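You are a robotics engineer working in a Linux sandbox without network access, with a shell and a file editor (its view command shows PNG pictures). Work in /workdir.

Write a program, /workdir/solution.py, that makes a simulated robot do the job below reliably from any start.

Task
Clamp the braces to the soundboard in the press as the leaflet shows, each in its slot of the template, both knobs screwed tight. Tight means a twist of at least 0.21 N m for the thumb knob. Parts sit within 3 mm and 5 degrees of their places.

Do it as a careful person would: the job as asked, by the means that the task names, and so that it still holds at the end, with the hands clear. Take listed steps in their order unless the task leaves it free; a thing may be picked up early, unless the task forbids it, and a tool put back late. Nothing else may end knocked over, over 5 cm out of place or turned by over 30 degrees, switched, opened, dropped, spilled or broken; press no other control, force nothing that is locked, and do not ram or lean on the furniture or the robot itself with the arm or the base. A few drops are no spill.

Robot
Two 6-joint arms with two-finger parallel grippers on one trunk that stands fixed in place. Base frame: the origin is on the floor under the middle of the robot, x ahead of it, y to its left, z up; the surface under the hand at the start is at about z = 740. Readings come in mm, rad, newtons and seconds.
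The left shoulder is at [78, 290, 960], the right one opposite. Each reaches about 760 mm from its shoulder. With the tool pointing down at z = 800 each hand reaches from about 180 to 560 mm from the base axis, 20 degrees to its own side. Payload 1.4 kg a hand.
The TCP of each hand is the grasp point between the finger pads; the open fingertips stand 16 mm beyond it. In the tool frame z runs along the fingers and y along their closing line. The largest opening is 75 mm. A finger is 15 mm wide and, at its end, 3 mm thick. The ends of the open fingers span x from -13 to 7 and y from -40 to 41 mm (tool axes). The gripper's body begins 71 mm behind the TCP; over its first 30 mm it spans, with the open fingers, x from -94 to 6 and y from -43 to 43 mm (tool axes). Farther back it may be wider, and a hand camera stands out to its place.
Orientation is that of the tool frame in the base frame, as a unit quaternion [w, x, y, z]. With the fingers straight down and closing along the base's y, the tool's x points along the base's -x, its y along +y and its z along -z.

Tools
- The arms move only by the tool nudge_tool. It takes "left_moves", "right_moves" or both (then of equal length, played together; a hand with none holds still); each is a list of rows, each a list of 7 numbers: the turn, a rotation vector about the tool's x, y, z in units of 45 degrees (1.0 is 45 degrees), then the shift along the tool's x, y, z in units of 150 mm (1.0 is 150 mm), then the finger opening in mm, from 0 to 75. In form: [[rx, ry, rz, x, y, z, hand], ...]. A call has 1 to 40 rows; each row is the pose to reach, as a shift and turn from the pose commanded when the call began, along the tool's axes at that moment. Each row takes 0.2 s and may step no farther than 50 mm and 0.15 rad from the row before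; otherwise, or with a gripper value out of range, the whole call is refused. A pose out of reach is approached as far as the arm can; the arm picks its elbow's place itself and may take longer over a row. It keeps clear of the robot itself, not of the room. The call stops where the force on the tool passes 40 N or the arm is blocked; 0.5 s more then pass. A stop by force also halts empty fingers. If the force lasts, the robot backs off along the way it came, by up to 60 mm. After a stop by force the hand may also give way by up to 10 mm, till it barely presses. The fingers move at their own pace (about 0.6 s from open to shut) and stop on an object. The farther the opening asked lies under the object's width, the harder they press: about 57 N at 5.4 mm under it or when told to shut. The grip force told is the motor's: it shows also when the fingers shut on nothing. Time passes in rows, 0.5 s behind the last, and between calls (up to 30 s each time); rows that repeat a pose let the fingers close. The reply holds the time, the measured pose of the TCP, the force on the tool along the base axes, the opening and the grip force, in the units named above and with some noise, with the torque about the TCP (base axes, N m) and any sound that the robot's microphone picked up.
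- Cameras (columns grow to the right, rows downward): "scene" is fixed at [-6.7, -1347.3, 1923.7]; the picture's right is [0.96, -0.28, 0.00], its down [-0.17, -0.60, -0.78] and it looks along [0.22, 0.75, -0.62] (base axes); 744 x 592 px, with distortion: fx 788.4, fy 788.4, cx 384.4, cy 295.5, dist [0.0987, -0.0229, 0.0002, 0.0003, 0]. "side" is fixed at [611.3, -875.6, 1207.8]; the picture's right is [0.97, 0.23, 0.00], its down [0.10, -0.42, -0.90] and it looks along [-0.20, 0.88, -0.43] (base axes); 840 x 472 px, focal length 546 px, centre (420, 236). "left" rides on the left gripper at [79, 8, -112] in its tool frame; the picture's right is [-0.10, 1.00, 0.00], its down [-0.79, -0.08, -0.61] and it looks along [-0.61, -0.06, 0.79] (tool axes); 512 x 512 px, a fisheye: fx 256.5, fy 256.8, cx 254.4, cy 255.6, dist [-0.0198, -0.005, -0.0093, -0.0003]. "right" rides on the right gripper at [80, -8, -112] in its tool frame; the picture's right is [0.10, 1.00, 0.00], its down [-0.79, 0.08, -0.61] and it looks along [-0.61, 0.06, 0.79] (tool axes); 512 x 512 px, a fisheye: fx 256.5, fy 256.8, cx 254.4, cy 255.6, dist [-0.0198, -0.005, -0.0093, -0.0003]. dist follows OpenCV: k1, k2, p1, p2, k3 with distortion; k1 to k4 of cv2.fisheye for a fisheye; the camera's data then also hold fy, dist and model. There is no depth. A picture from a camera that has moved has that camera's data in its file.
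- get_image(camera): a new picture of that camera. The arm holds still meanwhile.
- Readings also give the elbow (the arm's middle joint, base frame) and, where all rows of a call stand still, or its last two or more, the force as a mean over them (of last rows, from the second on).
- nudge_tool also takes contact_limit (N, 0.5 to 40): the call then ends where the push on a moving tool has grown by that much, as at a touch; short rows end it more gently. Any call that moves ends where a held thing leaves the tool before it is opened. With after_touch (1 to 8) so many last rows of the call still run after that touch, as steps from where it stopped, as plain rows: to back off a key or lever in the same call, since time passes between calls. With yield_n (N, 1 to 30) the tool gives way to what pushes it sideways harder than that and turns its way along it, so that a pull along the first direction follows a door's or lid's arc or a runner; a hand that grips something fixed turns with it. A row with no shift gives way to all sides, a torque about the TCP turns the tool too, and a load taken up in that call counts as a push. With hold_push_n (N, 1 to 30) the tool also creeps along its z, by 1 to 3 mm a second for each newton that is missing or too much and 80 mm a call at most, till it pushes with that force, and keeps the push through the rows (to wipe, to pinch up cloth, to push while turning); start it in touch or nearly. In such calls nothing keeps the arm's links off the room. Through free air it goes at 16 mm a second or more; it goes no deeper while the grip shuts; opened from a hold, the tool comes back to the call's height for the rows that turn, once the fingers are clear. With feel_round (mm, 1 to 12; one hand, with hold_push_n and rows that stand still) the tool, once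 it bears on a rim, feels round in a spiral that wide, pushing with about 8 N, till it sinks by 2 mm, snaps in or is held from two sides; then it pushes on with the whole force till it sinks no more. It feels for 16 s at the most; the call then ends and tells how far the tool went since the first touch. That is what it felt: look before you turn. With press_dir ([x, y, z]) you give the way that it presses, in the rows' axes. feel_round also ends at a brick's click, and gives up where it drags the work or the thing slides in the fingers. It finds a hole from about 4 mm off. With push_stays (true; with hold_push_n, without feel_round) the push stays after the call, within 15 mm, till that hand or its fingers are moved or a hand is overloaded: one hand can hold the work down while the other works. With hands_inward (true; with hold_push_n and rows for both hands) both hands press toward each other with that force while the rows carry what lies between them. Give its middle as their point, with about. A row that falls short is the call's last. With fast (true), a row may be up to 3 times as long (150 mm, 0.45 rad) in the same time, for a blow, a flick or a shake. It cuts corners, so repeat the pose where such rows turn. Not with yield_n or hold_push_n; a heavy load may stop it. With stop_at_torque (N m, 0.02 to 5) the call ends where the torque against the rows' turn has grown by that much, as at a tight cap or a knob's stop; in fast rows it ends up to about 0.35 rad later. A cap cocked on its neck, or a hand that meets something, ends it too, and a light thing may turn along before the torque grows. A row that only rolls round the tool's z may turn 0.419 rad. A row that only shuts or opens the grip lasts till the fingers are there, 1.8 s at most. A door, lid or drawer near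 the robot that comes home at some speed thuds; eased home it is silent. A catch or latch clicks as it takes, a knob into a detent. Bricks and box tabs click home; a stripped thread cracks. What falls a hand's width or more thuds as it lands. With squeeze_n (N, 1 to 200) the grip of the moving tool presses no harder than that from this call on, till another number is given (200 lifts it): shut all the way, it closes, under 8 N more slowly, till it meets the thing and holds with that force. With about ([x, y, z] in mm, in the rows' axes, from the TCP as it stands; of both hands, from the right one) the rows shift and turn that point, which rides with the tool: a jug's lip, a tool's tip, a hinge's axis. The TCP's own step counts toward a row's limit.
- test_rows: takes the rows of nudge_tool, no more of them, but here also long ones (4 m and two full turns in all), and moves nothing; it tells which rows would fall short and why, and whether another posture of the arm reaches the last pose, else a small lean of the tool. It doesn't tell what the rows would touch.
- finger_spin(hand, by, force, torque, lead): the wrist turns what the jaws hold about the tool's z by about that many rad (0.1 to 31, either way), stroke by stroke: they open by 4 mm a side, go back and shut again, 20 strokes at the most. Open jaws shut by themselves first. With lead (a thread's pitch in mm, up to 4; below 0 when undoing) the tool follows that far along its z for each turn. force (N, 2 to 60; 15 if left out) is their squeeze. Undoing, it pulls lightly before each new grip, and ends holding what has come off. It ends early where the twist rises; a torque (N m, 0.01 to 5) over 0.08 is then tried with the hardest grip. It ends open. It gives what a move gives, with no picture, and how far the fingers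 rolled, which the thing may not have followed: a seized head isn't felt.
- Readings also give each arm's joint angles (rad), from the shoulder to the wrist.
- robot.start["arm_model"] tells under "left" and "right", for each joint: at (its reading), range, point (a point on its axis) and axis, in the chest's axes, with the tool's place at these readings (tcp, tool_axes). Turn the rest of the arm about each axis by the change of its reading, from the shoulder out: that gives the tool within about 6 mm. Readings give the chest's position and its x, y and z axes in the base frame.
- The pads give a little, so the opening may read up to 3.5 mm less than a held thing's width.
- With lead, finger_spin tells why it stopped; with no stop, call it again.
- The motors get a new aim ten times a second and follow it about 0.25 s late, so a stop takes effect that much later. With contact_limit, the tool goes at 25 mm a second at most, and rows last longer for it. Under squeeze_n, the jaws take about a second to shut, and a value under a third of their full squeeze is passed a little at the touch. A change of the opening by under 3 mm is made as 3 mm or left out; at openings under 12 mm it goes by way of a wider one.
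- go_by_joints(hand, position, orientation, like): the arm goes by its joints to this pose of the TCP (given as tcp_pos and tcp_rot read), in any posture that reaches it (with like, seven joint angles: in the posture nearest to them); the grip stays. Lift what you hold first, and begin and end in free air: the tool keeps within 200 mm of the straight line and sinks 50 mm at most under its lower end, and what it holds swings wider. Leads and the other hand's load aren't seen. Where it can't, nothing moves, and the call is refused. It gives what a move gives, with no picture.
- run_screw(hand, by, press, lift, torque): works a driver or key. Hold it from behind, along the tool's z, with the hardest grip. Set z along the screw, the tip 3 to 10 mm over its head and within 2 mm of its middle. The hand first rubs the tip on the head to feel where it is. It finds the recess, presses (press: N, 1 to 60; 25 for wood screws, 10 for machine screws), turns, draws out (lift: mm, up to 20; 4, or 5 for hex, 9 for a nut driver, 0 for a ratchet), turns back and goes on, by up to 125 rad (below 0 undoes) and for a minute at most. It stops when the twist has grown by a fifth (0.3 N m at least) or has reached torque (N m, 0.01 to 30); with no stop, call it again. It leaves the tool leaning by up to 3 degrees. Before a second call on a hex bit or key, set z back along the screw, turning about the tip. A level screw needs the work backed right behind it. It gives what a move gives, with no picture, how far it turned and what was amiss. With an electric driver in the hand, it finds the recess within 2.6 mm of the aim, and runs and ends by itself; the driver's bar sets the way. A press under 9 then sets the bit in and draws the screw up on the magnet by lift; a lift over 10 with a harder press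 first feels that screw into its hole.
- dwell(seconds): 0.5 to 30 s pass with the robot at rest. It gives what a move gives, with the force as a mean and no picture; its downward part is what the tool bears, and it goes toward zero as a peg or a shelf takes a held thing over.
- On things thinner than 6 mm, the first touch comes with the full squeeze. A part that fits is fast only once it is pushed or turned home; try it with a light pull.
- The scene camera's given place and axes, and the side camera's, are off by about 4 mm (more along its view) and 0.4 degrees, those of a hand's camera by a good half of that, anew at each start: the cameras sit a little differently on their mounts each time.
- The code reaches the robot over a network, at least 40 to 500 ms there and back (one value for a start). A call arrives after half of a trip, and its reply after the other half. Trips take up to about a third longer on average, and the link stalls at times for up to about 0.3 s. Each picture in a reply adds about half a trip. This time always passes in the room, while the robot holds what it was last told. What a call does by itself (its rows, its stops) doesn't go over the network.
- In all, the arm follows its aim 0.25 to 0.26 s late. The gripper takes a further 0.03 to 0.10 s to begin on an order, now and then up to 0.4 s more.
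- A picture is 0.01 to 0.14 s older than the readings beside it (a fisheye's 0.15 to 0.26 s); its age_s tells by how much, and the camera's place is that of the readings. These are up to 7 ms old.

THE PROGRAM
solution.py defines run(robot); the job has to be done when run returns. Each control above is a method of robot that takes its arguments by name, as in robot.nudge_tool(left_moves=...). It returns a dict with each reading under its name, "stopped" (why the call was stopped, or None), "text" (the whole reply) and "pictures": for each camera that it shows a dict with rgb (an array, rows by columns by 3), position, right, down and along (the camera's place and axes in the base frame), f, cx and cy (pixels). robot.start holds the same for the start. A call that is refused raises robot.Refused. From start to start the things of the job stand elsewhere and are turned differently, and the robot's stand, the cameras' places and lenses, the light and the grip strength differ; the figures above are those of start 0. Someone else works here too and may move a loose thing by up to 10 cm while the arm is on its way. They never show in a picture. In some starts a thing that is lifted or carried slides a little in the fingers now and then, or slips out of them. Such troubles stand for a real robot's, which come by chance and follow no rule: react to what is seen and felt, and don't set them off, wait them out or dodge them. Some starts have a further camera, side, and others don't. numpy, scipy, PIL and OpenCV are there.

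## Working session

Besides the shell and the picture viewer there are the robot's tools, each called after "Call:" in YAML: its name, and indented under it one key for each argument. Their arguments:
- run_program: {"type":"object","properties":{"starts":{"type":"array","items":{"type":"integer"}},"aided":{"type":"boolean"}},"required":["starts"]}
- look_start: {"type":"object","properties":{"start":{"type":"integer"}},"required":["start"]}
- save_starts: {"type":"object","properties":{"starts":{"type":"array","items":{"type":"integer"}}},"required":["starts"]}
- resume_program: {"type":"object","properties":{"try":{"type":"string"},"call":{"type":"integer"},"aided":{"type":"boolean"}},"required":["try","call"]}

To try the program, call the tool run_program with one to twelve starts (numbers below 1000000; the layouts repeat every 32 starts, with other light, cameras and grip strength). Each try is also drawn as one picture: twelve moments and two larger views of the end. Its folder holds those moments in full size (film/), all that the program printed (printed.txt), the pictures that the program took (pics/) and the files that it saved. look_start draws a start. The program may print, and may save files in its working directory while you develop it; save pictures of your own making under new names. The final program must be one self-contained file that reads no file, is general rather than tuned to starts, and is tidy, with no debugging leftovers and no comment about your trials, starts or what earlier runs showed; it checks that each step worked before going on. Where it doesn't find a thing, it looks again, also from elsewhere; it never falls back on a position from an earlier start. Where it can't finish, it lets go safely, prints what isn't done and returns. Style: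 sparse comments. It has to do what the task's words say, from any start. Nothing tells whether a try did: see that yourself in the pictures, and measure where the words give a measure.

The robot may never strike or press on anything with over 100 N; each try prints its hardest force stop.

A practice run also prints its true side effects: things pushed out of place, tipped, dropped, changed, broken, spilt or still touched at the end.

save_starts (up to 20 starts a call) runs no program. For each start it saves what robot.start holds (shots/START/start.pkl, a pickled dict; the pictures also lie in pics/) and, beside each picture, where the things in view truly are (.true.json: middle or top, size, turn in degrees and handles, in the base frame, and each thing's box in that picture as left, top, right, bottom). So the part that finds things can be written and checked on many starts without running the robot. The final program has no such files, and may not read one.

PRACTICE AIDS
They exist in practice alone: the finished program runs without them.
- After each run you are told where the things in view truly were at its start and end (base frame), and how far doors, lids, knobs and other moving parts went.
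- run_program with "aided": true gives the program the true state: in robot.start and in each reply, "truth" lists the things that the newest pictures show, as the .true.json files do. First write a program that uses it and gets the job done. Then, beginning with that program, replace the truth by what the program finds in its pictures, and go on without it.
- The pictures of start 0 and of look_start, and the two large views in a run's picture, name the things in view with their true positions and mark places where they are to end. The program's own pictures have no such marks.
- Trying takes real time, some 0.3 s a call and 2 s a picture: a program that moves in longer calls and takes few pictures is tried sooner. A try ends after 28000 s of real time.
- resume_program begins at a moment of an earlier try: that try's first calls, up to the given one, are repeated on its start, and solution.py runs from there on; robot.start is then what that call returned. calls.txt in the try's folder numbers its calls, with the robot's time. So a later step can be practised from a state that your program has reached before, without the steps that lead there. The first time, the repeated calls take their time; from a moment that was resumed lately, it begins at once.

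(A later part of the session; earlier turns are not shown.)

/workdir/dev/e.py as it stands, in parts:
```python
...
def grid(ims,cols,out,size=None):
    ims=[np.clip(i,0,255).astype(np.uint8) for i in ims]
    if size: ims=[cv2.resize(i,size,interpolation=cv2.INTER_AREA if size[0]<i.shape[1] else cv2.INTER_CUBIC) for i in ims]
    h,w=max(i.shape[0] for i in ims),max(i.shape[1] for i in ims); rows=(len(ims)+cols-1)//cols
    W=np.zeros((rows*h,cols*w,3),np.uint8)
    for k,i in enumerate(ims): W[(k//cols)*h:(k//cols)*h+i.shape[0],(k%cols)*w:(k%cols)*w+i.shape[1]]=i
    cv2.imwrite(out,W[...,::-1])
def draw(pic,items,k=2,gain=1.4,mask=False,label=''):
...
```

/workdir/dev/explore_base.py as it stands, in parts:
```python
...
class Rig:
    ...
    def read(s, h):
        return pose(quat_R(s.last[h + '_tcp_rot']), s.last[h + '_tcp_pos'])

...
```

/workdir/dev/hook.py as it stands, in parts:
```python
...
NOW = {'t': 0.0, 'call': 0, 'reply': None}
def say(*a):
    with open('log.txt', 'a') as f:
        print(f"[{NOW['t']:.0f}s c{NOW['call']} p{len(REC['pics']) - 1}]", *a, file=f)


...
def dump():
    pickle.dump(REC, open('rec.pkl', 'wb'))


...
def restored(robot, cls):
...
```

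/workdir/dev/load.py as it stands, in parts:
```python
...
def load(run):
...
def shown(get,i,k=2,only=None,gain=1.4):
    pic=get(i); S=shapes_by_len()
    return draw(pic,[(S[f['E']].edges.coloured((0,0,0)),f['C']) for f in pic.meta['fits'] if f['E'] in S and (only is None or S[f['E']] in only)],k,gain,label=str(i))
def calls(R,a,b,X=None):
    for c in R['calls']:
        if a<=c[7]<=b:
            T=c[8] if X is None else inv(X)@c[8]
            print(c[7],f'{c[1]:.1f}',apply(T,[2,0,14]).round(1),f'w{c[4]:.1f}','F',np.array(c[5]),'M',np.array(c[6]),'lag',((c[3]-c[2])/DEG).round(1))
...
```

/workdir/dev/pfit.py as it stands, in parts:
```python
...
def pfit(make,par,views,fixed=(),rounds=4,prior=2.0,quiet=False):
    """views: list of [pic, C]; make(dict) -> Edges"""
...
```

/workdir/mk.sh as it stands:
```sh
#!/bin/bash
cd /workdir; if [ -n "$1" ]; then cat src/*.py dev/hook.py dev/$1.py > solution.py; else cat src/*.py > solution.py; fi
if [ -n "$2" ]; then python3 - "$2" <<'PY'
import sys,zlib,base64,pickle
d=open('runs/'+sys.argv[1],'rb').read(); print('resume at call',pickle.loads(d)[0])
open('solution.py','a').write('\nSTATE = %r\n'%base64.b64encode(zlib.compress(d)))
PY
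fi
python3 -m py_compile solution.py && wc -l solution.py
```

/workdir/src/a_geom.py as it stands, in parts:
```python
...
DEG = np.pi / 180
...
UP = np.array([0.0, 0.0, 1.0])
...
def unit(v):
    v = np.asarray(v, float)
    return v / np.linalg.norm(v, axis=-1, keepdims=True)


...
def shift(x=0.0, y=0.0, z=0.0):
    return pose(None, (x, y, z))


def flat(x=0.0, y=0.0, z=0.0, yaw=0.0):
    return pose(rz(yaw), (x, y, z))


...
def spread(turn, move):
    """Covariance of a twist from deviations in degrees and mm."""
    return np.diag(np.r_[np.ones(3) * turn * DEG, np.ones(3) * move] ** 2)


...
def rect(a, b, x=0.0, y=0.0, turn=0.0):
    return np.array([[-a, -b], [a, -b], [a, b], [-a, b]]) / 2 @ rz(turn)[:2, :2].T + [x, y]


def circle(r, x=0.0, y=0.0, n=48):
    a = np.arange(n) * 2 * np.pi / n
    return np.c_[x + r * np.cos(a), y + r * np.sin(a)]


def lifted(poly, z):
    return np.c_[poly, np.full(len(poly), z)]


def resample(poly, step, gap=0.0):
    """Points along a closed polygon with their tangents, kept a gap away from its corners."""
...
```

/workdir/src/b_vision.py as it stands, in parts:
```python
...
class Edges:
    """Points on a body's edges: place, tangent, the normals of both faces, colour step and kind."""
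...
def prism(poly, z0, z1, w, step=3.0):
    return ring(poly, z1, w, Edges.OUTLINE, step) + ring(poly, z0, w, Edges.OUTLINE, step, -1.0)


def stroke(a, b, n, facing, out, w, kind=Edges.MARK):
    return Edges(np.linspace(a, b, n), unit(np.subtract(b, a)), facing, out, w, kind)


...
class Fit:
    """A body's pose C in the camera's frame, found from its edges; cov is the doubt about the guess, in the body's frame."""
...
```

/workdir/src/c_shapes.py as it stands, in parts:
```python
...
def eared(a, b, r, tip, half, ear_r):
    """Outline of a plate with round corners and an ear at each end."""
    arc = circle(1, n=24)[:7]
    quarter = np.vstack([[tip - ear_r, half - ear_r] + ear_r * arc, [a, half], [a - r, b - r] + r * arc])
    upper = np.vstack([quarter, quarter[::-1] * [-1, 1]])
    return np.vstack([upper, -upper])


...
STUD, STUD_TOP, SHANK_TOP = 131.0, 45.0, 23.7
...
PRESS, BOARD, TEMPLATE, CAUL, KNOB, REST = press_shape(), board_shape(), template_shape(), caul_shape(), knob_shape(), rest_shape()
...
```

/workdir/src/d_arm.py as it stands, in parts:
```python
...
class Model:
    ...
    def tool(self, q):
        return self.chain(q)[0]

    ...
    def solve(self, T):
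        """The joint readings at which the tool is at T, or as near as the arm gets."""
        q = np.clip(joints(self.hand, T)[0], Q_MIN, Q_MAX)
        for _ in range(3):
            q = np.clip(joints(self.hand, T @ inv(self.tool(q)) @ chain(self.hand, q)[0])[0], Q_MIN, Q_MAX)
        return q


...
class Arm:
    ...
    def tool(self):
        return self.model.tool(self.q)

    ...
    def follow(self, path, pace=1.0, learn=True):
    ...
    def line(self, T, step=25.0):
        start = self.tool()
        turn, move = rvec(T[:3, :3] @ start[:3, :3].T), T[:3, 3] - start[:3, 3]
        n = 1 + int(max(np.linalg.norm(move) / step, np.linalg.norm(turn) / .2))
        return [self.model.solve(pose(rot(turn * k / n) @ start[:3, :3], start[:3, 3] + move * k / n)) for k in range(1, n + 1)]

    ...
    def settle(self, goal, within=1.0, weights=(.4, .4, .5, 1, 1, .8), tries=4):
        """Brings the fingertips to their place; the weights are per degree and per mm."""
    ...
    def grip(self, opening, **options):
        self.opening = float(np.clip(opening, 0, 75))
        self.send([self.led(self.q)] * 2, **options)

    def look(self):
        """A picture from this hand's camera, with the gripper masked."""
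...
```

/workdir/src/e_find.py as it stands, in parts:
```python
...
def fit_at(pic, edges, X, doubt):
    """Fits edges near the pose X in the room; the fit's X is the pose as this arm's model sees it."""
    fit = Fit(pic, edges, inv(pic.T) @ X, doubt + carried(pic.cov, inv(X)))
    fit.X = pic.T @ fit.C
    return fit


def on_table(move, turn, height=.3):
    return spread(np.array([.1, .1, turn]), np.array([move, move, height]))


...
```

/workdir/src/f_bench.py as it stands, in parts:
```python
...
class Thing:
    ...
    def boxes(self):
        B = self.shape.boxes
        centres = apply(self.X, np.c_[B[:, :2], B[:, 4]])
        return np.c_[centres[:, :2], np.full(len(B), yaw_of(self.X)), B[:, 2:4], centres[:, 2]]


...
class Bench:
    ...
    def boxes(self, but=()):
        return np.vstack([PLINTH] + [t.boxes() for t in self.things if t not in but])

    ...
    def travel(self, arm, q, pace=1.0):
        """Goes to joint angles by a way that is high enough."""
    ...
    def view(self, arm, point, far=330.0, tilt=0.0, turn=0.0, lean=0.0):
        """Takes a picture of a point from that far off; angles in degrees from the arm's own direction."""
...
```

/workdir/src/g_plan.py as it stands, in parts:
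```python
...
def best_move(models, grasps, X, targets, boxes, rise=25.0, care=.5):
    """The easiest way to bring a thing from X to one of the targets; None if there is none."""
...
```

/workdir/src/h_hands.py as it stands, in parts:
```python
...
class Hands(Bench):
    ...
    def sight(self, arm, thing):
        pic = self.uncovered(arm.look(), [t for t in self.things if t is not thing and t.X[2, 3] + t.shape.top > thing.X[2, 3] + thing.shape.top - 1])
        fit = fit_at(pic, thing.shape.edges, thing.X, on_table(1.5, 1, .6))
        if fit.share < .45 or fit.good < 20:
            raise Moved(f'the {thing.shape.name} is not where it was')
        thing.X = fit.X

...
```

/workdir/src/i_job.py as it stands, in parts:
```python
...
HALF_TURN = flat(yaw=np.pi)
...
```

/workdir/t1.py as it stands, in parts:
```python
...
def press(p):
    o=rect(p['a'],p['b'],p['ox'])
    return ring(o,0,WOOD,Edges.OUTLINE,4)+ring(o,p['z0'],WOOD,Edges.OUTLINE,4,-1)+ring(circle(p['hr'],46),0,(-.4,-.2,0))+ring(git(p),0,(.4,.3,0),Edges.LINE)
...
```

Call:
resume_program:
  try: "013_start0"
  call: 328

```text
start 0: the program ran to its end; ended at 681 s after 43 calls; force stops 0; side effects: none; picture: runs/014_start0/film.png
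truly, at the start (base frame, mm): spruce soundboard middle [378.0, 399.0, 765.0], turned 180.0 degrees; orange template middle [404.0, -168.0, 767.0], turned 180.0 degrees; cross brace middle [244.0, -252.0, 748.0], turned 46.0 degrees; cross brace middle [316.0, -332.0, 752.0], turned 2.0 degrees; tail block middle [695.0, -229.0, 748.0], turned -65.0 degrees; fan brace middle [594.0, -402.0, 748.0], turned -176.0 degrees; fan brace middle [488.0, -389.0, 748.0], turned -176.0 degrees; fan brace middle [611.0, -182.0, 748.0], turned 98.0 degrees; clear caul middle [306.0, 104.0, 757.0], turned -91.0 degrees; thumb knob middle [599.0, 425.0, 748.0], turned -78.0 degrees; thumb knob middle [520.0, 573.0, 748.0], turned 87.0 degrees; press base middle [485.0, 90.0, 774.0], turned -90.0 degrees; brace holder middle [410.0, -309.0, 743.0], turned -88.0 degrees; soundboard rest middle [363.0, 399.0, 752.0], turned -90.0 degrees; template rest middle [389.0, -168.0, 752.0], turned -90.0 degrees
truly, at the end (base frame, mm): spruce soundboard middle [485.0, 90.0, 765.0], turned -90.0 degrees; orange template middle [486.0, 89.0, 770.0], turned -90.0 degrees; cross brace middle [485.0, 178.0, 774.0], turned 180.0 degrees; cross brace middle [486.0, 99.0, 774.0], turned -180.0 degrees; tail block middle [486.0, -11.0, 774.0], turned 0.0 degrees; fan brace middle [451.0, 44.0, 774.0], turned -97.0 degrees; fan brace middle [485.0, 44.0, 774.0], turned -90.0 degrees; fan brace middle [519.0, 45.0, 774.0], turned 97.0 degrees; clear caul middle [308.0, 103.0, 757.0], turned -91.0 degrees; thumb knob middle [599.0, 425.0, 748.0], turned -78.0 degrees; thumb knob middle [520.0, 573.0, 748.0], turned 87.0 degrees; press base middle [485.0, 90.0, 774.0], turned -90.0 degrees;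 template rest middle [389.0, -168.0, 752.0], turned -90.0 degrees; soundboard rest middle [363.0, 399.0, 752.0], turned -90.0 degrees; brace holder middle [410.0, -309.0, 743.0], turned -88.0 degrees; leaflet middle [752.0, 45.0, 873.0], turned -85.0 degrees
```

```bash
cd /workdir && grep -v "mend" runs/014_start0/log.txt | cut -c1-250 | tail -40; python3 - <<'E'
exec(open('/workdir/dev/load.py').read())
R,get=load('014_start0'); n=len(R['pics'])
grid([shown(get,i,1) for i in range(n-6,n)],3,'/tmp/a.png')
E
```

```text
[608s c330 p0] scan [ 330 -250] []
[611s c332 p1] scan [ 500 -250] []
[613s c334 p2] scan [ 670 -250] ['tail16@699,-228 0.75']
[616s c336 p3] scan [ 699. -228.] ['tail16@699,-228 0.77']
[633s c346 p5] took tail block right tilt 45 [ 0.    0.   13.45] span 40.0 width 38.9 calls 10
[646s c355 p8]    keys [-1.78 -1.1  11.9  -1.77 -0.43 12.41] shares [0.85, 0.78]
[648s c356 p8]    rub True [ 1.3 -0.2  4.4]
[655s c358 p8]    rub True [1.5 0.4 0.3] [-0.3 -0.6 -1.2]
[655s c359 p9]    keys [-0.63  1.1  -2.47 -0.62  0.92 -2.87] shares [0.36, 0.56, 0.8]
[660s c362 p9] checkpoint tai0
[680s c371 p10] ^^^^^^^^^^^^^^^^^^^^^^^^^^^^^^^^^^^^^^
  File "solution.py", line 1395, in fetch
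    self.take(arm, thing, move.grasp)
    ~~~~~~~~~^^^^^^^^^^^^^^^^^^^^^^^^
  File "solution.py", line 1561, in g
    r = f(self, *a, **k)
  File "solution.py", line 1219, in take
    arm.follow(arm.line(shift(z=25) @ arm.tool()), .3)
    ~~~~~~~~~~^^^^^^^^^^^^^^^^^^^^^^^^^^^^^^^^^^^^^^^^
  File "solution.py", line 682, in follow
    self.send(aims + [aims[-1], self.led(path[-1])], pace)
    ~~~~~~~~~^^^^^^^^^^^^^^^^^^^^^^^^^^^^^^^^^^^^^^^^^^^^^
  File "solution.py", line 1546, in send_
    return _send(self, aims, pace, **options)
  File "solution.py", line 660, in send
    raise Trouble(f"the {self.hand} arm was stopped: {reply['stopped'] or 'out of reach'}")
<run_path>.Trouble: the left arm was stopped: stopped in row 7 (left hand): the held thing left the tool; the commanded pose is now the measured one
```

View /tmp/a.png

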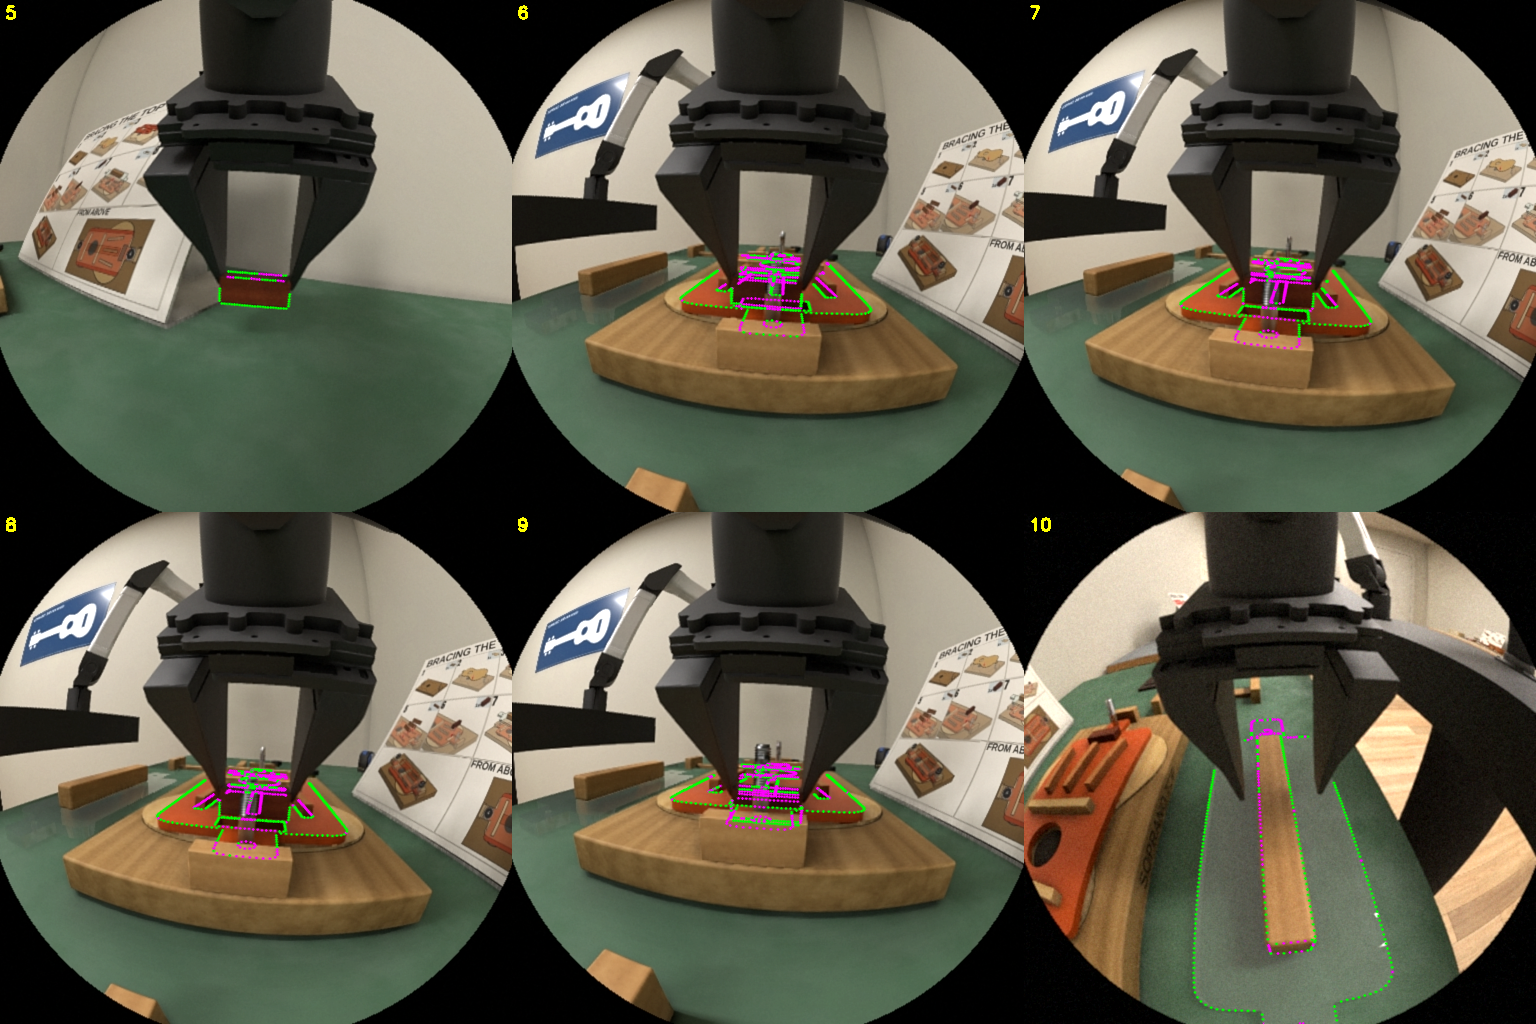

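```bash
cd /workdir && python3 - <<'E'
exec(open('/workdir/dev/load.py').read())
R,get=load('014_start0'); calls(R,362,372)
print(R['pics'][10]['T']@R['pics'][10]['fits'][0]['C'])
print(R['calls'][-2][8])
E
ls runs/014_start0/film; cat runs/014_start0/calls.txt | tail -12
```

```text
362 660.1 [486.5  -9.  804.6] w47.9 F [ 2.6  1.2 -0.5] M [-0.02  0.04 -0.04] lag [ 0.1  2.2  1.6 -4.3 -0.1  0.1]
363 665.9 [ 267.6 -507.1  924.1] w47.9 F [-1.4  1.9 -0.3] M [-0.02  0.01  0.01] lag [ 69.   30.8 -15.5 -38.  -41.6 -56.9]
364 671.0 [300.3 106.  784.9] w41.9 F [-1.8  1.2 -0.5] M [-0.01 -0.01  0.06] lag [-83.8  -2.5 -31.1  42.6  12.   50.4]
366 672.7 [301.6 107.7 777.8] w41.9 F [-0.5  0.8  0.3] M [0.04 0.01 0.01] lag [-0.1 -1.2 -1.2  2.  -0.5 -0.3]
367 674.2 [303.8 105.4 778. ] w41.9 F [ 0.5  0.  -0.6] M [0.06 0.   0.02] lag [ 0.   0.  -0.4  0.5 -0.  -0.2]
368 675.9 [302.4 106.7 756.4] w41.9 F [-0.9  0.4 -0.1] M [-0.03 -0.01  0.  ] lag [-0.  -3.8 -1.4  4.3 -0.2  0.2]
369 677.4 [303.9 106.  756.5] w41.9 F [-0.3 -0.2 -1.2] M [0.04 0.   0.  ] lag [ 0.  -0.1 -0.4  0.3 -0.2 -0.2]
370 678.6 [303.8 106.  756.5] w21.8 F [-1.  -1.   1.6] M [0.12 0.12 0.01] lag [ 0.  -0.1 -0.2 -0.1 -0.1  0.1]
371 680.5 [312.2  98.9 788.2] w0.0 F [-0.1  0.1 -0.1] M [-0.02 -0.05  0.01] lag [-0.   4.6  2.4 -5.4 -0.   0.1]
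[[ -0.01   1.    -0.   303.52]
 [ -1.    -0.01   0.   105.56]
 [  0.     0.     1.   740.73]
 [  0.     0.     0.     1.  ]]
[[  0.     1.     0.01 303.71]
 [  0.97  -0.    -0.26 107.72]
 [ -0.26   0.01  -0.97 770.52]
 [  0.     0.     0.     1.  ]]
00_177s.png
01_197s.png
02_224s.png
03_269s.png
04_305s.png
05_339s.png
06_382s.png
07_423s.png
08_475s.png
09_560s.png
10_624s.png
11_681s.png
360 656.4 s nudge_tool
361 657.5 s nudge_tool
362 660.1 s nudge_tool
363 665.9 s nudge_tool
364 671.0 s nudge_tool
365 671.1 s get_image
366 672.7 s nudge_tool
367 674.2 s nudge_tool
368 675.9 s nudge_tool
369 677.4 s nudge_tool
370 678.6 s nudge_tool
371 680.5 s nudge_tool
```

View /workdir/runs/014_start0/film.png

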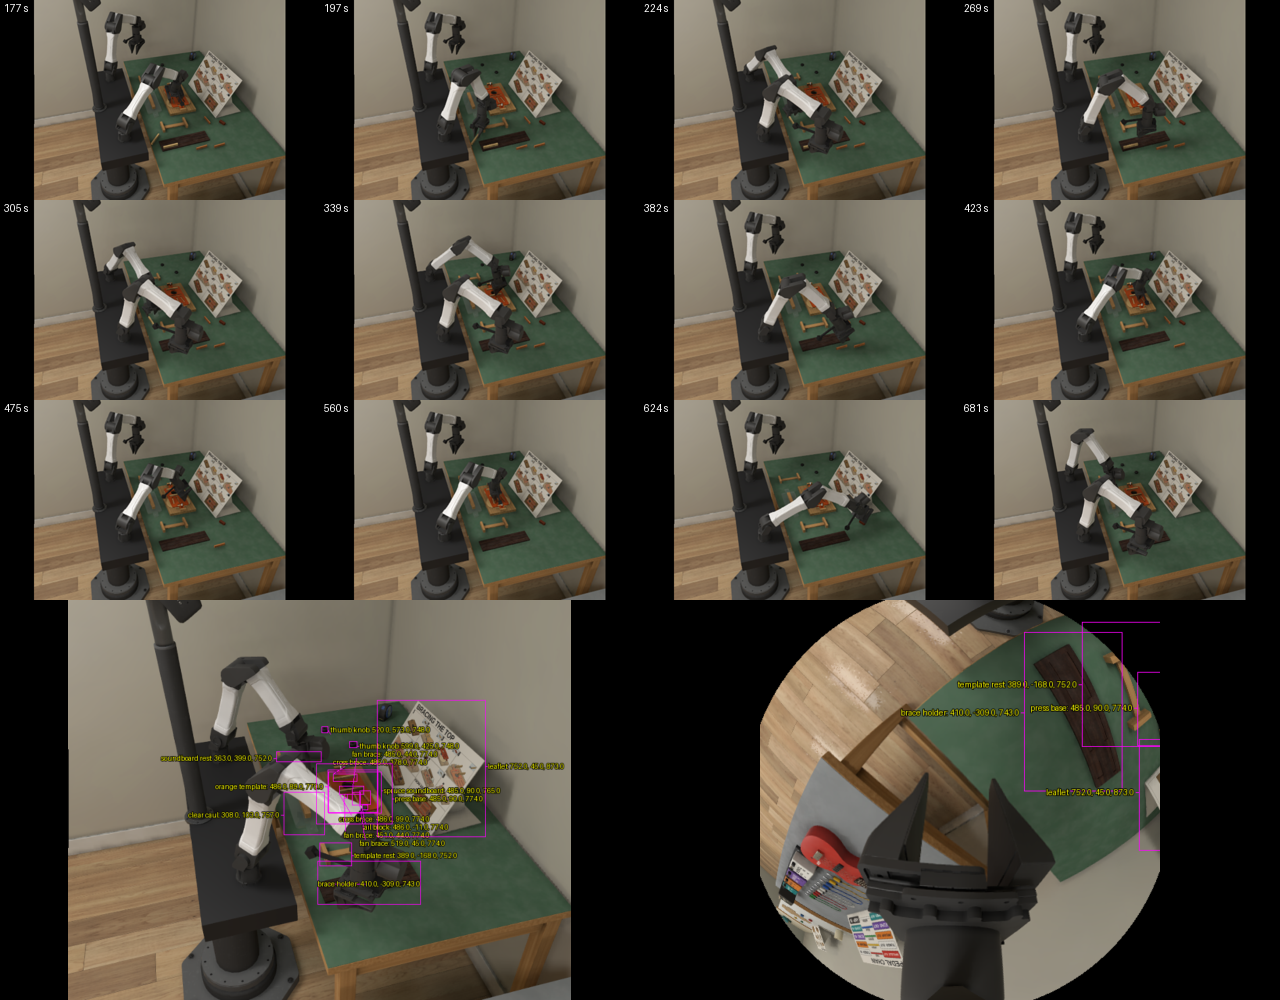

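```bash
cd /workdir && cat > dev/x5.py <<'E'


def run(robot):
    b, fresh = restored(robot, Job)
    try:
        thing = b.plates[CAUL]
        home = b.press.X @ shift(z=18)
        move = best_move(b.models, CAUL.grasps, thing.X, [home, home @ HALF_TURN], b.boxes([thing]), 35, 1.0)
        arm, grasp = b.arm(move.hand), move.grasp
        for far, tilt, turn in ((200, 0, 0), (200, 30, 0), (200, 20, 60)):
            b.view(arm, thing.X[:3, 3], far, tilt, turn)
        arm.opening = grasp.opening
        b.travel(arm, arm.model.solve(shift(z=30) @ thing.X @ grasp.G))
        b.sight(arm, thing)
        goal = thing.X @ grasp.G
        arm.follow(arm.line(goal), .25)
        arm.settle(goal, 1.1, tries=3)
        arm.look()
        arm.grip(0, squeeze_n=55)
        say(NOW['reply']['text'])
        arm.look()
        arm.grip(0)
        say(NOW['reply']['text'])
        for k in range(3):
            arm.follow(arm.line(shift(z=10) @ arm.tool()), .3)
            say(NOW['reply']['text'])
            arm.look()
    except Exception:
        say(traceback.format_exc()[-500:])
    finally:
        dump()
E
./mk.sh x5 014_start0/ck_tai0.pkl
```

```text
resume at call 362
1624 solution.py
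```

Call:
resume_program:
  try: "014_start0"
  call: 362

```text
start 0: the program ran to its end; ended at 673 s after 4 calls; force stops 0; side effects: none; picture: runs/015_start0/film.png
truly, at the start (base frame, mm): spruce soundboard middle [378.0, 399.0, 765.0], turned 180.0 degrees; orange template middle [404.0, -168.0, 767.0], turned 180.0 degrees; cross brace middle [244.0, -252.0, 748.0], turned 46.0 degrees; cross brace middle [316.0, -332.0, 752.0], turned 2.0 degrees; tail block middle [695.0, -229.0, 748.0], turned -65.0 degrees; fan brace middle [594.0, -402.0, 748.0], turned -176.0 degrees; fan brace middle [488.0, -389.0, 748.0], turned -176.0 degrees; fan brace middle [611.0, -182.0, 748.0], turned 98.0 degrees; clear caul middle [306.0, 104.0, 757.0], turned -91.0 degrees; thumb knob middle [599.0, 425.0, 748.0], turned -78.0 degrees; thumb knob middle [520.0, 573.0, 748.0], turned 87.0 degrees; press base middle [485.0, 90.0, 774.0], turned -90.0 degrees; brace holder middle [410.0, -309.0, 743.0], turned -88.0 degrees; soundboard rest middle [363.0, 399.0, 752.0], turned -90.0 degrees; template rest middle [389.0, -168.0, 752.0], turned -90.0 degrees
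truly, at the end (base frame, mm): spruce soundboard middle [485.0, 90.0, 765.0], turned -90.0 degrees; orange template middle [486.0, 89.0, 770.0], turned -90.0 degrees; cross brace middle [485.0, 178.0, 774.0], turned 180.0 degrees; cross brace middle [486.0, 99.0, 774.0], turned -180.0 degrees; tail block middle [486.0, -11.0, 774.0], turned 0.0 degrees; fan brace middle [451.0, 44.0, 774.0], turned -97.0 degrees; fan brace middle [485.0, 44.0, 774.0], turned -90.0 degrees; fan brace middle [519.0, 45.0, 774.0], turned 97.0 degrees; clear caul middle [306.0, 104.0, 757.0], turned -91.0 degrees; thumb knob middle [599.0, 425.0, 748.0], turned -78.0 degrees; thumb knob middle [520.0, 573.0, 748.0], turned 87.0 degrees; press base middle [485.0, 90.0, 774.0], turned -90.0 degrees; brace holder middle [410.0, -309.0, 743.0], turned -88.0 degrees; soundboard rest middle [363.0, 399.0, 752.0], turned -90.0 degrees; template rest middle [389.0, -168.0, 752.0], turned -90.0 degrees
```

```bash
cd /workdir && grep -v "mend\|right_" runs/015_start0/log.txt | cut -c1-450 | grep -i "width\|gripper_force\|left_force\|torque\|stop\|^\[" | tail -40; python3 - <<'E'
exec(open('/workdir/dev/load.py').read())
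R,get=load('015_start0'); n=len(R['pics'])
grid([shown(get,i,1) for i in range(n)],3,'/tmp/a.png')
E
```

```text
[672s c366 p0] arm.model.solve(T))
    raise Trouble(f"the {self.hand} arm was stopped: {reply['stopped'] or 'out of reach'}")
<run_path>.Trouble: the left arm was stopped: out of reach
```

View /tmp/a.png

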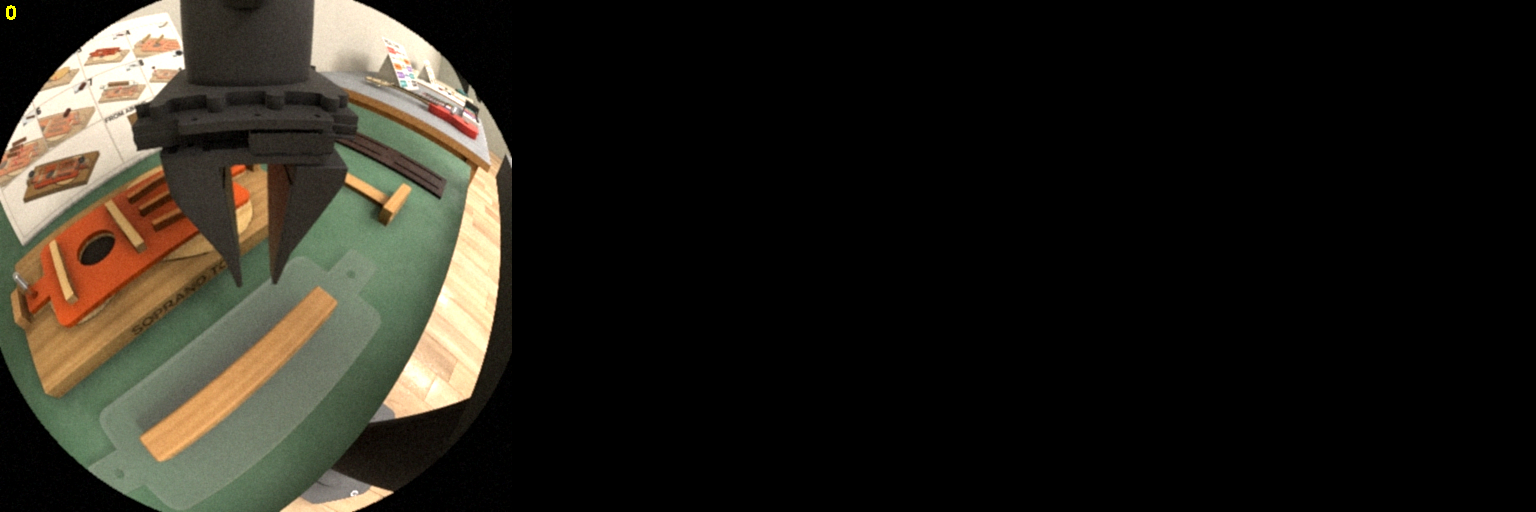

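```bash
cd /workdir && sed -i 's/for far, tilt, turn in ((200, 0, 0), (200, 30, 0), (200, 20, 60)):/for far, tilt, turn in ((170, 0, -60),):/' dev/x5.py && ./mk.sh x5 014_start0/ck_tai0.pkl
```

```text
resume at call 362
1624 solution.py
```

Call:
resume_program:
  try: "014_start0"
  call: 362

```text
start 0: the program ran to its end; ended at 686 s after 17 calls; force stops 0; side effects: press caul is still touched; picture: runs/016_start0/film.png
truly, at the start (base frame, mm): spruce soundboard middle [378.0, 399.0, 765.0], turned 180.0 degrees; orange template middle [404.0, -168.0, 767.0], turned 180.0 degrees; cross brace middle [244.0, -252.0, 748.0], turned 46.0 degrees; cross brace middle [316.0, -332.0, 752.0], turned 2.0 degrees; tail block middle [695.0, -229.0, 748.0], turned -65.0 degrees; fan brace middle [594.0, -402.0, 748.0], turned -176.0 degrees; fan brace middle [488.0, -389.0, 748.0], turned -176.0 degrees; fan brace middle [611.0, -182.0, 748.0], turned 98.0 degrees; clear caul middle [306.0, 104.0, 757.0], turned -91.0 degrees; thumb knob middle [599.0, 425.0, 748.0], turned -78.0 degrees; thumb knob middle [520.0, 573.0, 748.0], turned 87.0 degrees; press base middle [485.0, 90.0, 774.0], turned -90.0 degrees; brace holder middle [410.0, -309.0, 743.0], turned -88.0 degrees; soundboard rest middle [363.0, 399.0, 752.0], turned -90.0 degrees; template rest middle [389.0, -168.0, 752.0], turned -90.0 degrees
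truly, at the end (base frame, mm): spruce soundboard middle [485.0, 90.0, 765.0], turned -90.0 degrees; orange template middle [486.0, 89.0, 770.0], turned -90.0 degrees; cross brace middle [485.0, 178.0, 774.0], turned 180.0 degrees; cross brace middle [486.0, 99.0, 774.0], turned -180.0 degrees; tail block middle [486.0, -11.0, 774.0], turned 0.0 degrees; fan brace middle [451.0, 44.0, 774.0], turned -97.0 degrees; fan brace middle [485.0, 44.0, 774.0], turned -90.0 degrees; fan brace middle [519.0, 45.0, 774.0], turned 97.0 degrees; clear caul middle [294.0, 113.0, 774.0], turned -91.0 degrees; thumb knob middle [599.0, 425.0, 748.0], turned -78.0 degrees; thumb knob middle [520.0, 573.0, 748.0], turned 87.0 degrees; press base middle [485.0, 90.0, 774.0], turned -90.0 degrees; soundboard rest middle [363.0, 399.0, 752.0], turned -90.0 degrees; template rest middle [389.0, -168.0, 752.0], turned -90.0 degrees; brace holder middle [410.0, -309.0, 743.0], turned -88.0 degrees
```

```bash
cd /workdir && grep -v "mend\|right_" runs/016_start0/log.txt | cut -c1-450 | grep -i "width\|gripper_force\|left_force\|torque\|stop\|^\[" | tail -40; python3 - <<'E'
exec(open('/workdir/dev/load.py').read())
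R,get=load('016_start0'); n=len(R['pics'])
grid([shown(get,i,1) for i in range(n)],3,'/tmp/a.png')
E
```

```text
[680s c371 p2] t: 679.6
left_force: [0.0, 0.3, -0.4]
left_ft_torque: [0.09, 0.1, 0.11]
left_width: 21.8
left_gripper_force: 56.8
[681s c373 p3] t: 680.9
left_force: [0.7, -0.3, 0.0]
left_ft_torque: [0.08, 0.13, -0.03]
left_width: 21.8
left_gripper_force: 56.9
[682s c374 p3] t: 682.4
left_force: [-0.1, -0.4, -3.4]
left_ft_torque: [0.01, 0.01, -0.02]
left_width: 21.8
left_gripper_force: 56.9
[684s c376 p4] t: 684.1
left_force: [0.5, 0.8, -3.0]
left_ft_torque: [-0.01, 0.0, 0.01]
left_width: 21.8
left_gripper_force: 57.2
[686s c378 p5] t: 685.9
left_force: [-0.2, -0.7, -3.0]
left_ft_torque: [0.01, -0.02, -0.04]
left_width: 21.8
left_gripper_force: 56.9
```

View /tmp/a.png

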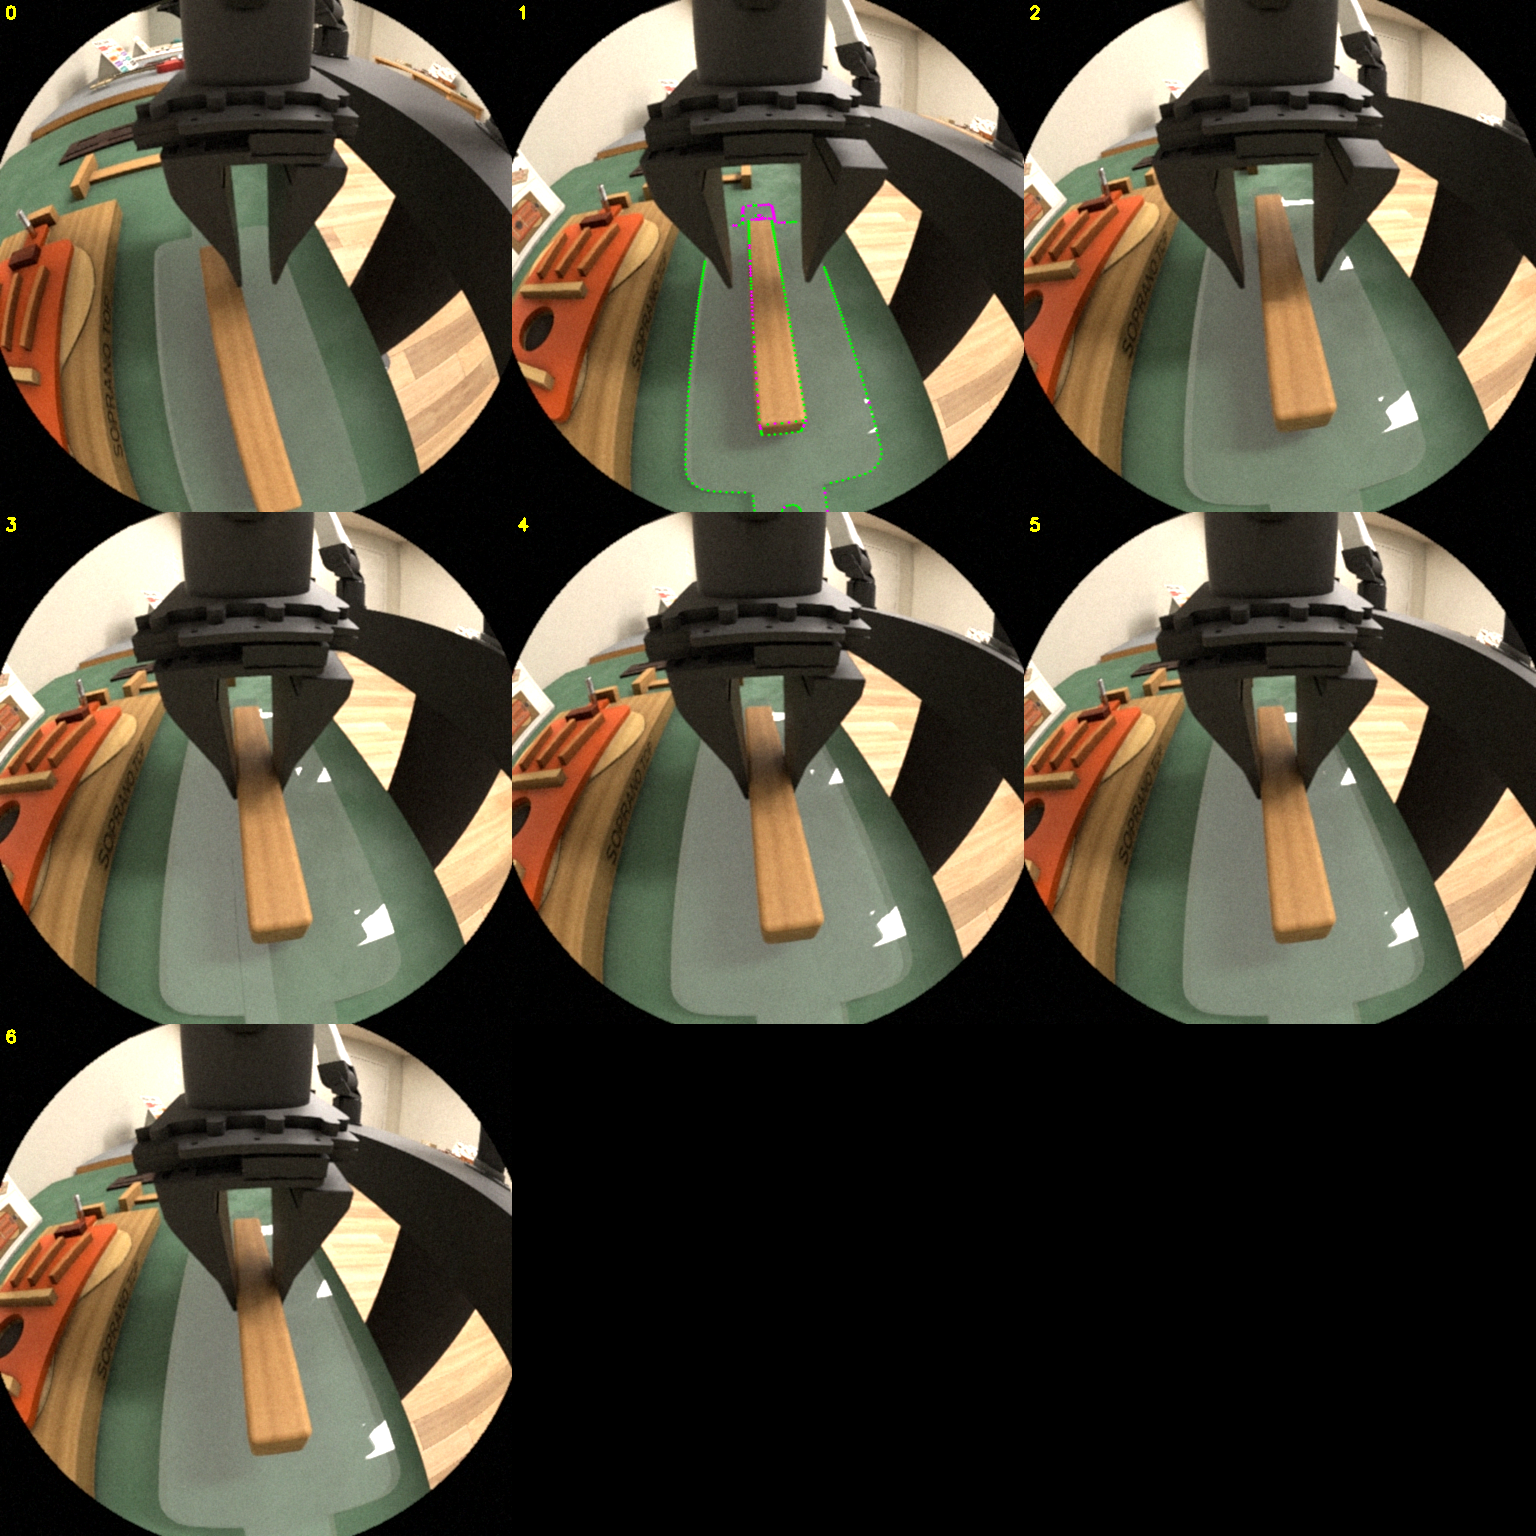

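```bash
cd /workdir && cat dev/pfit.py; cat > /tmp/v.py <<'E'
exec(open('/workdir/dev/load.py').read())
R,get=load('016_start0')
out=[]
for i in (1,6):
    pic=get(i); out.append(np.clip(cv2.resize(pic.img[::-1,::-1][170:512,130:430]*1.1,None,fx=2.4,fy=2.4,interpolation=cv2.INTER_CUBIC),0,255))
grid(out,2,'/tmp/a.png')
E
python3 /tmp/v.py
```

```text
exec(open('/workdir/dev/load.py').read())
def pfit(make,par,views,fixed=(),rounds=4,prior=2.0,quiet=False):
    """views: list of [pic, C]; make(dict) -> Edges"""
    keys=[k for k in par if k not in fixed]; par={k:v+(k in keys)*np.random.uniform(-.02,.02) for k,v in par.items()}; p0=np.array([par[k] for k in keys])
    for it in range(rounds):
        E=make(par); D=[]
        for k in keys:
            for e in (.003,-.003,.0003):
                E2=make({**par,k:par[k]+e})
                if len(E2.P)==len(E.P): break
            D.append((E2.P-E.P)/e)
        D=np.array(D); H=np.eye(len(keys))/prior**2; g=-H@(np.array([par[k] for k in keys])-p0); rs=[]; sh=[]
        for v in views:
            pic=v[0]; f=Fit(pic,E,v[1],spread(.5,.7),3); v[1]=f.C; sh.append(f.share)
            idx,uv,n,J=locate(pic,E,f.C); off,st=find_edges(pic,uv,n,E.w[idx],E.kind[idx]==2,2.5)
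            w=(st>4)/(1+(off/.6)**2)**2/.5**2; A=np.einsum('knj,nj->nk',D[:,idx],J[:,3:])
            Hc=np.linalg.inv((J.T*w)@J+np.linalg.inv(spread(5,10))); B=(A.T*w)@J
            H+=(A.T*w)@A-B@Hc@B.T; g+=(A.T*w)@off-B@Hc@((J.T*w)@off); rs+=list(off[(st>4)&(abs(off)<1.5)])
        x=np.linalg.solve(H,g); sd=np.sqrt(np.diag(np.linalg.inv(H)))
        for k,d in zip(keys,x): par[k]+=d
    print('rms',np.std(rs).round(3),'shares',np.round(sh,2))
    print(' '.join(f'{k}={par[k]:.2f}({s:.2f})' for k,s in zip(keys,sd)))
    return par
```

View /tmp/a.png

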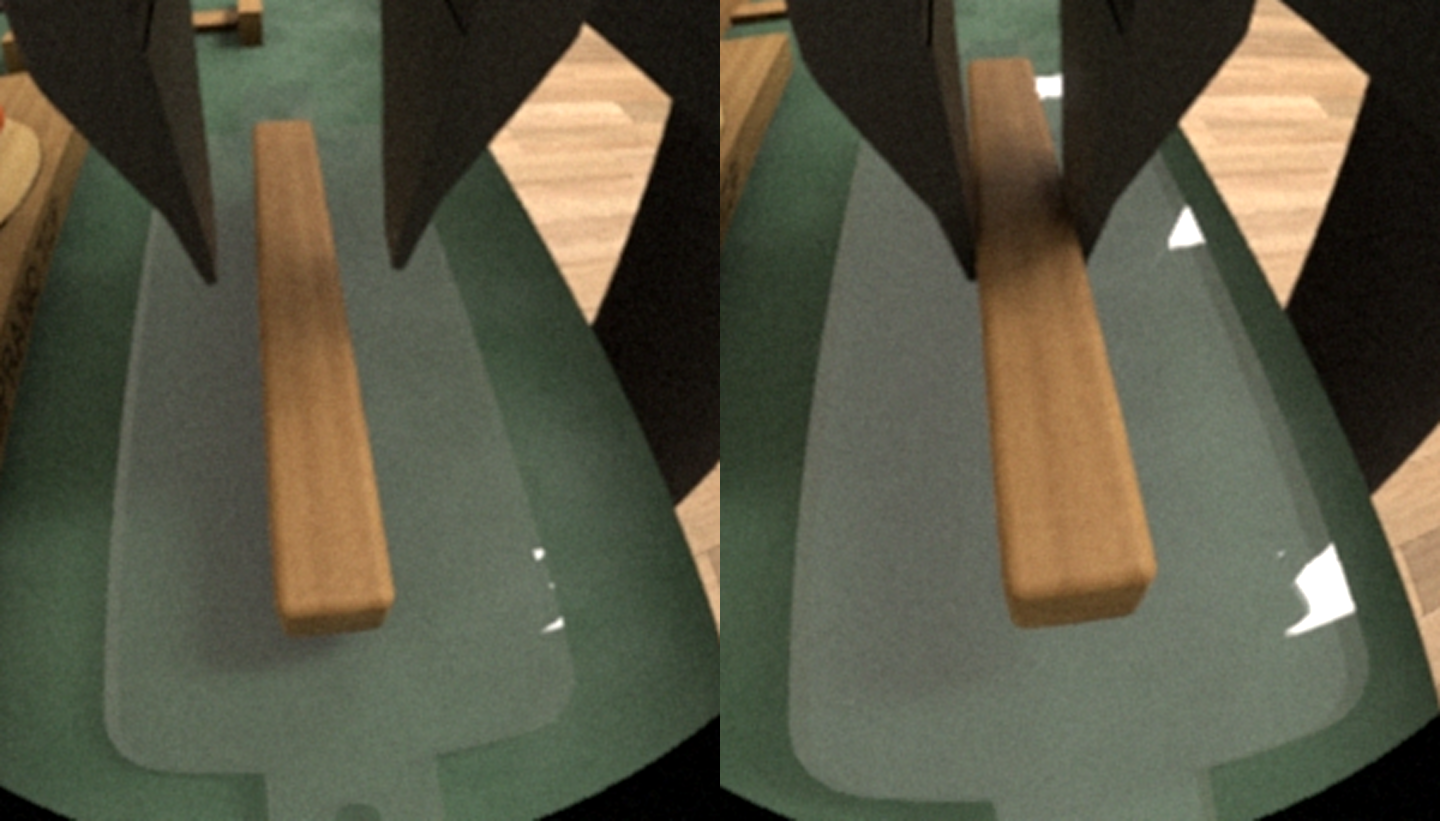

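```bash
cd /workdir && python3 - <<'E'
s=open('src/b_vision.py').read()
s=s.replace('''def stroke(a, b''','''def moulded(poly, profile, w, step):
    """Silhouette edges of a body whose outline is inset by so much at each height."""
    p, t = resample(poly, step, 1.0 + profile[-1][0])
    out = lifted(t[:, ::-1] * [1, -1], 0)
    normals = [-UP] + [out * rise + UP * inward for inward, rise in unit(np.diff(profile, axis=0))] + [UP]
    rings = [Edges(lifted(p, z) - out * inset, lifted(t, 0), a, b, w, Edges.OUTLINE) for (inset, z), a, b in zip(profile, normals, normals[1:])]
    return sum(rings[1:], rings[0])


def stroke(a, b''')
open('src/b_vision.py','w').write(s)
E
cat > /tmp/v.py <<'E'
exec(open('/workdir/dev/pfit.py').read())
def make(p):
    haze=(.8,-.5,.6)
    e=prism(eared(p['a'],p['b'],p['r'],p['tip'],p['half'],p['er']),p['z0'],p['z1'],haze)
    e+=moulded(rect(p['L'],p['W']),[(0,p['hz']),(0,p['H']-p['c']),(p['c'],p['H'])],(1,-.5,-.5),3)
    for s in (1,-1): e+=prism(circle(p['hr'],s*STUD)[::-1],p['z0'],p['z1'],haze,1.5)
    return e
par=dict(a=117,b=50,r=12.6,tip=160,half=17,er=5,z0=0,z1=8,L=170,W=22,hz=8,H=34,c=1.7,hr=4.4)
views=[]
for run,ids in (('016_start0',range(7)),('015_start0',[0]),('014_start0',[10])):
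    R,get=load(run)
    for i in ids:
        pic=get(i); X=flat(303.5,105.6,740+(run[:3]=='016')*max(0,i-3)*5.5,-90.5*DEG)
        if run[:3]=='016' and i>3: C=views[-1][1]
        else: C=fit_at(pic,make(par),X,on_table(2,1,1)).C
        views.append([pic,Fit(pic,make(par),C,spread(1,1)).C])
for run in ('012_start0','012_start22','011_start5','011_start8'):
    R,get=load(run)
    for i in range(10,18):
        F=[f for f in R['pics'][i]['fits'] if f['top']==33 and f['share']>.5]
        if F: views.append([get(i),max(F,key=lambda f:f['good'])['C']])
par=pfit(make,par,views,fixed=('H','er'))
grid([draw(v[0],[(make(par),v[1])],2,1.2)[300:,150:900] for v in [views[k] for k in (0,1,6,7,9,10)]],2,'/tmp/a.png',(600,580))
E
python3 /tmp/v.py
```

```text
Traceback (most recent call last):
  File "/tmp/v.py", line 20, in <module>
    F=[f for f in R['pics'][i]['fits'] if f['top']==33 and f['share']>.5]
                                          ~^^^^^^^
KeyError: 'top'
```

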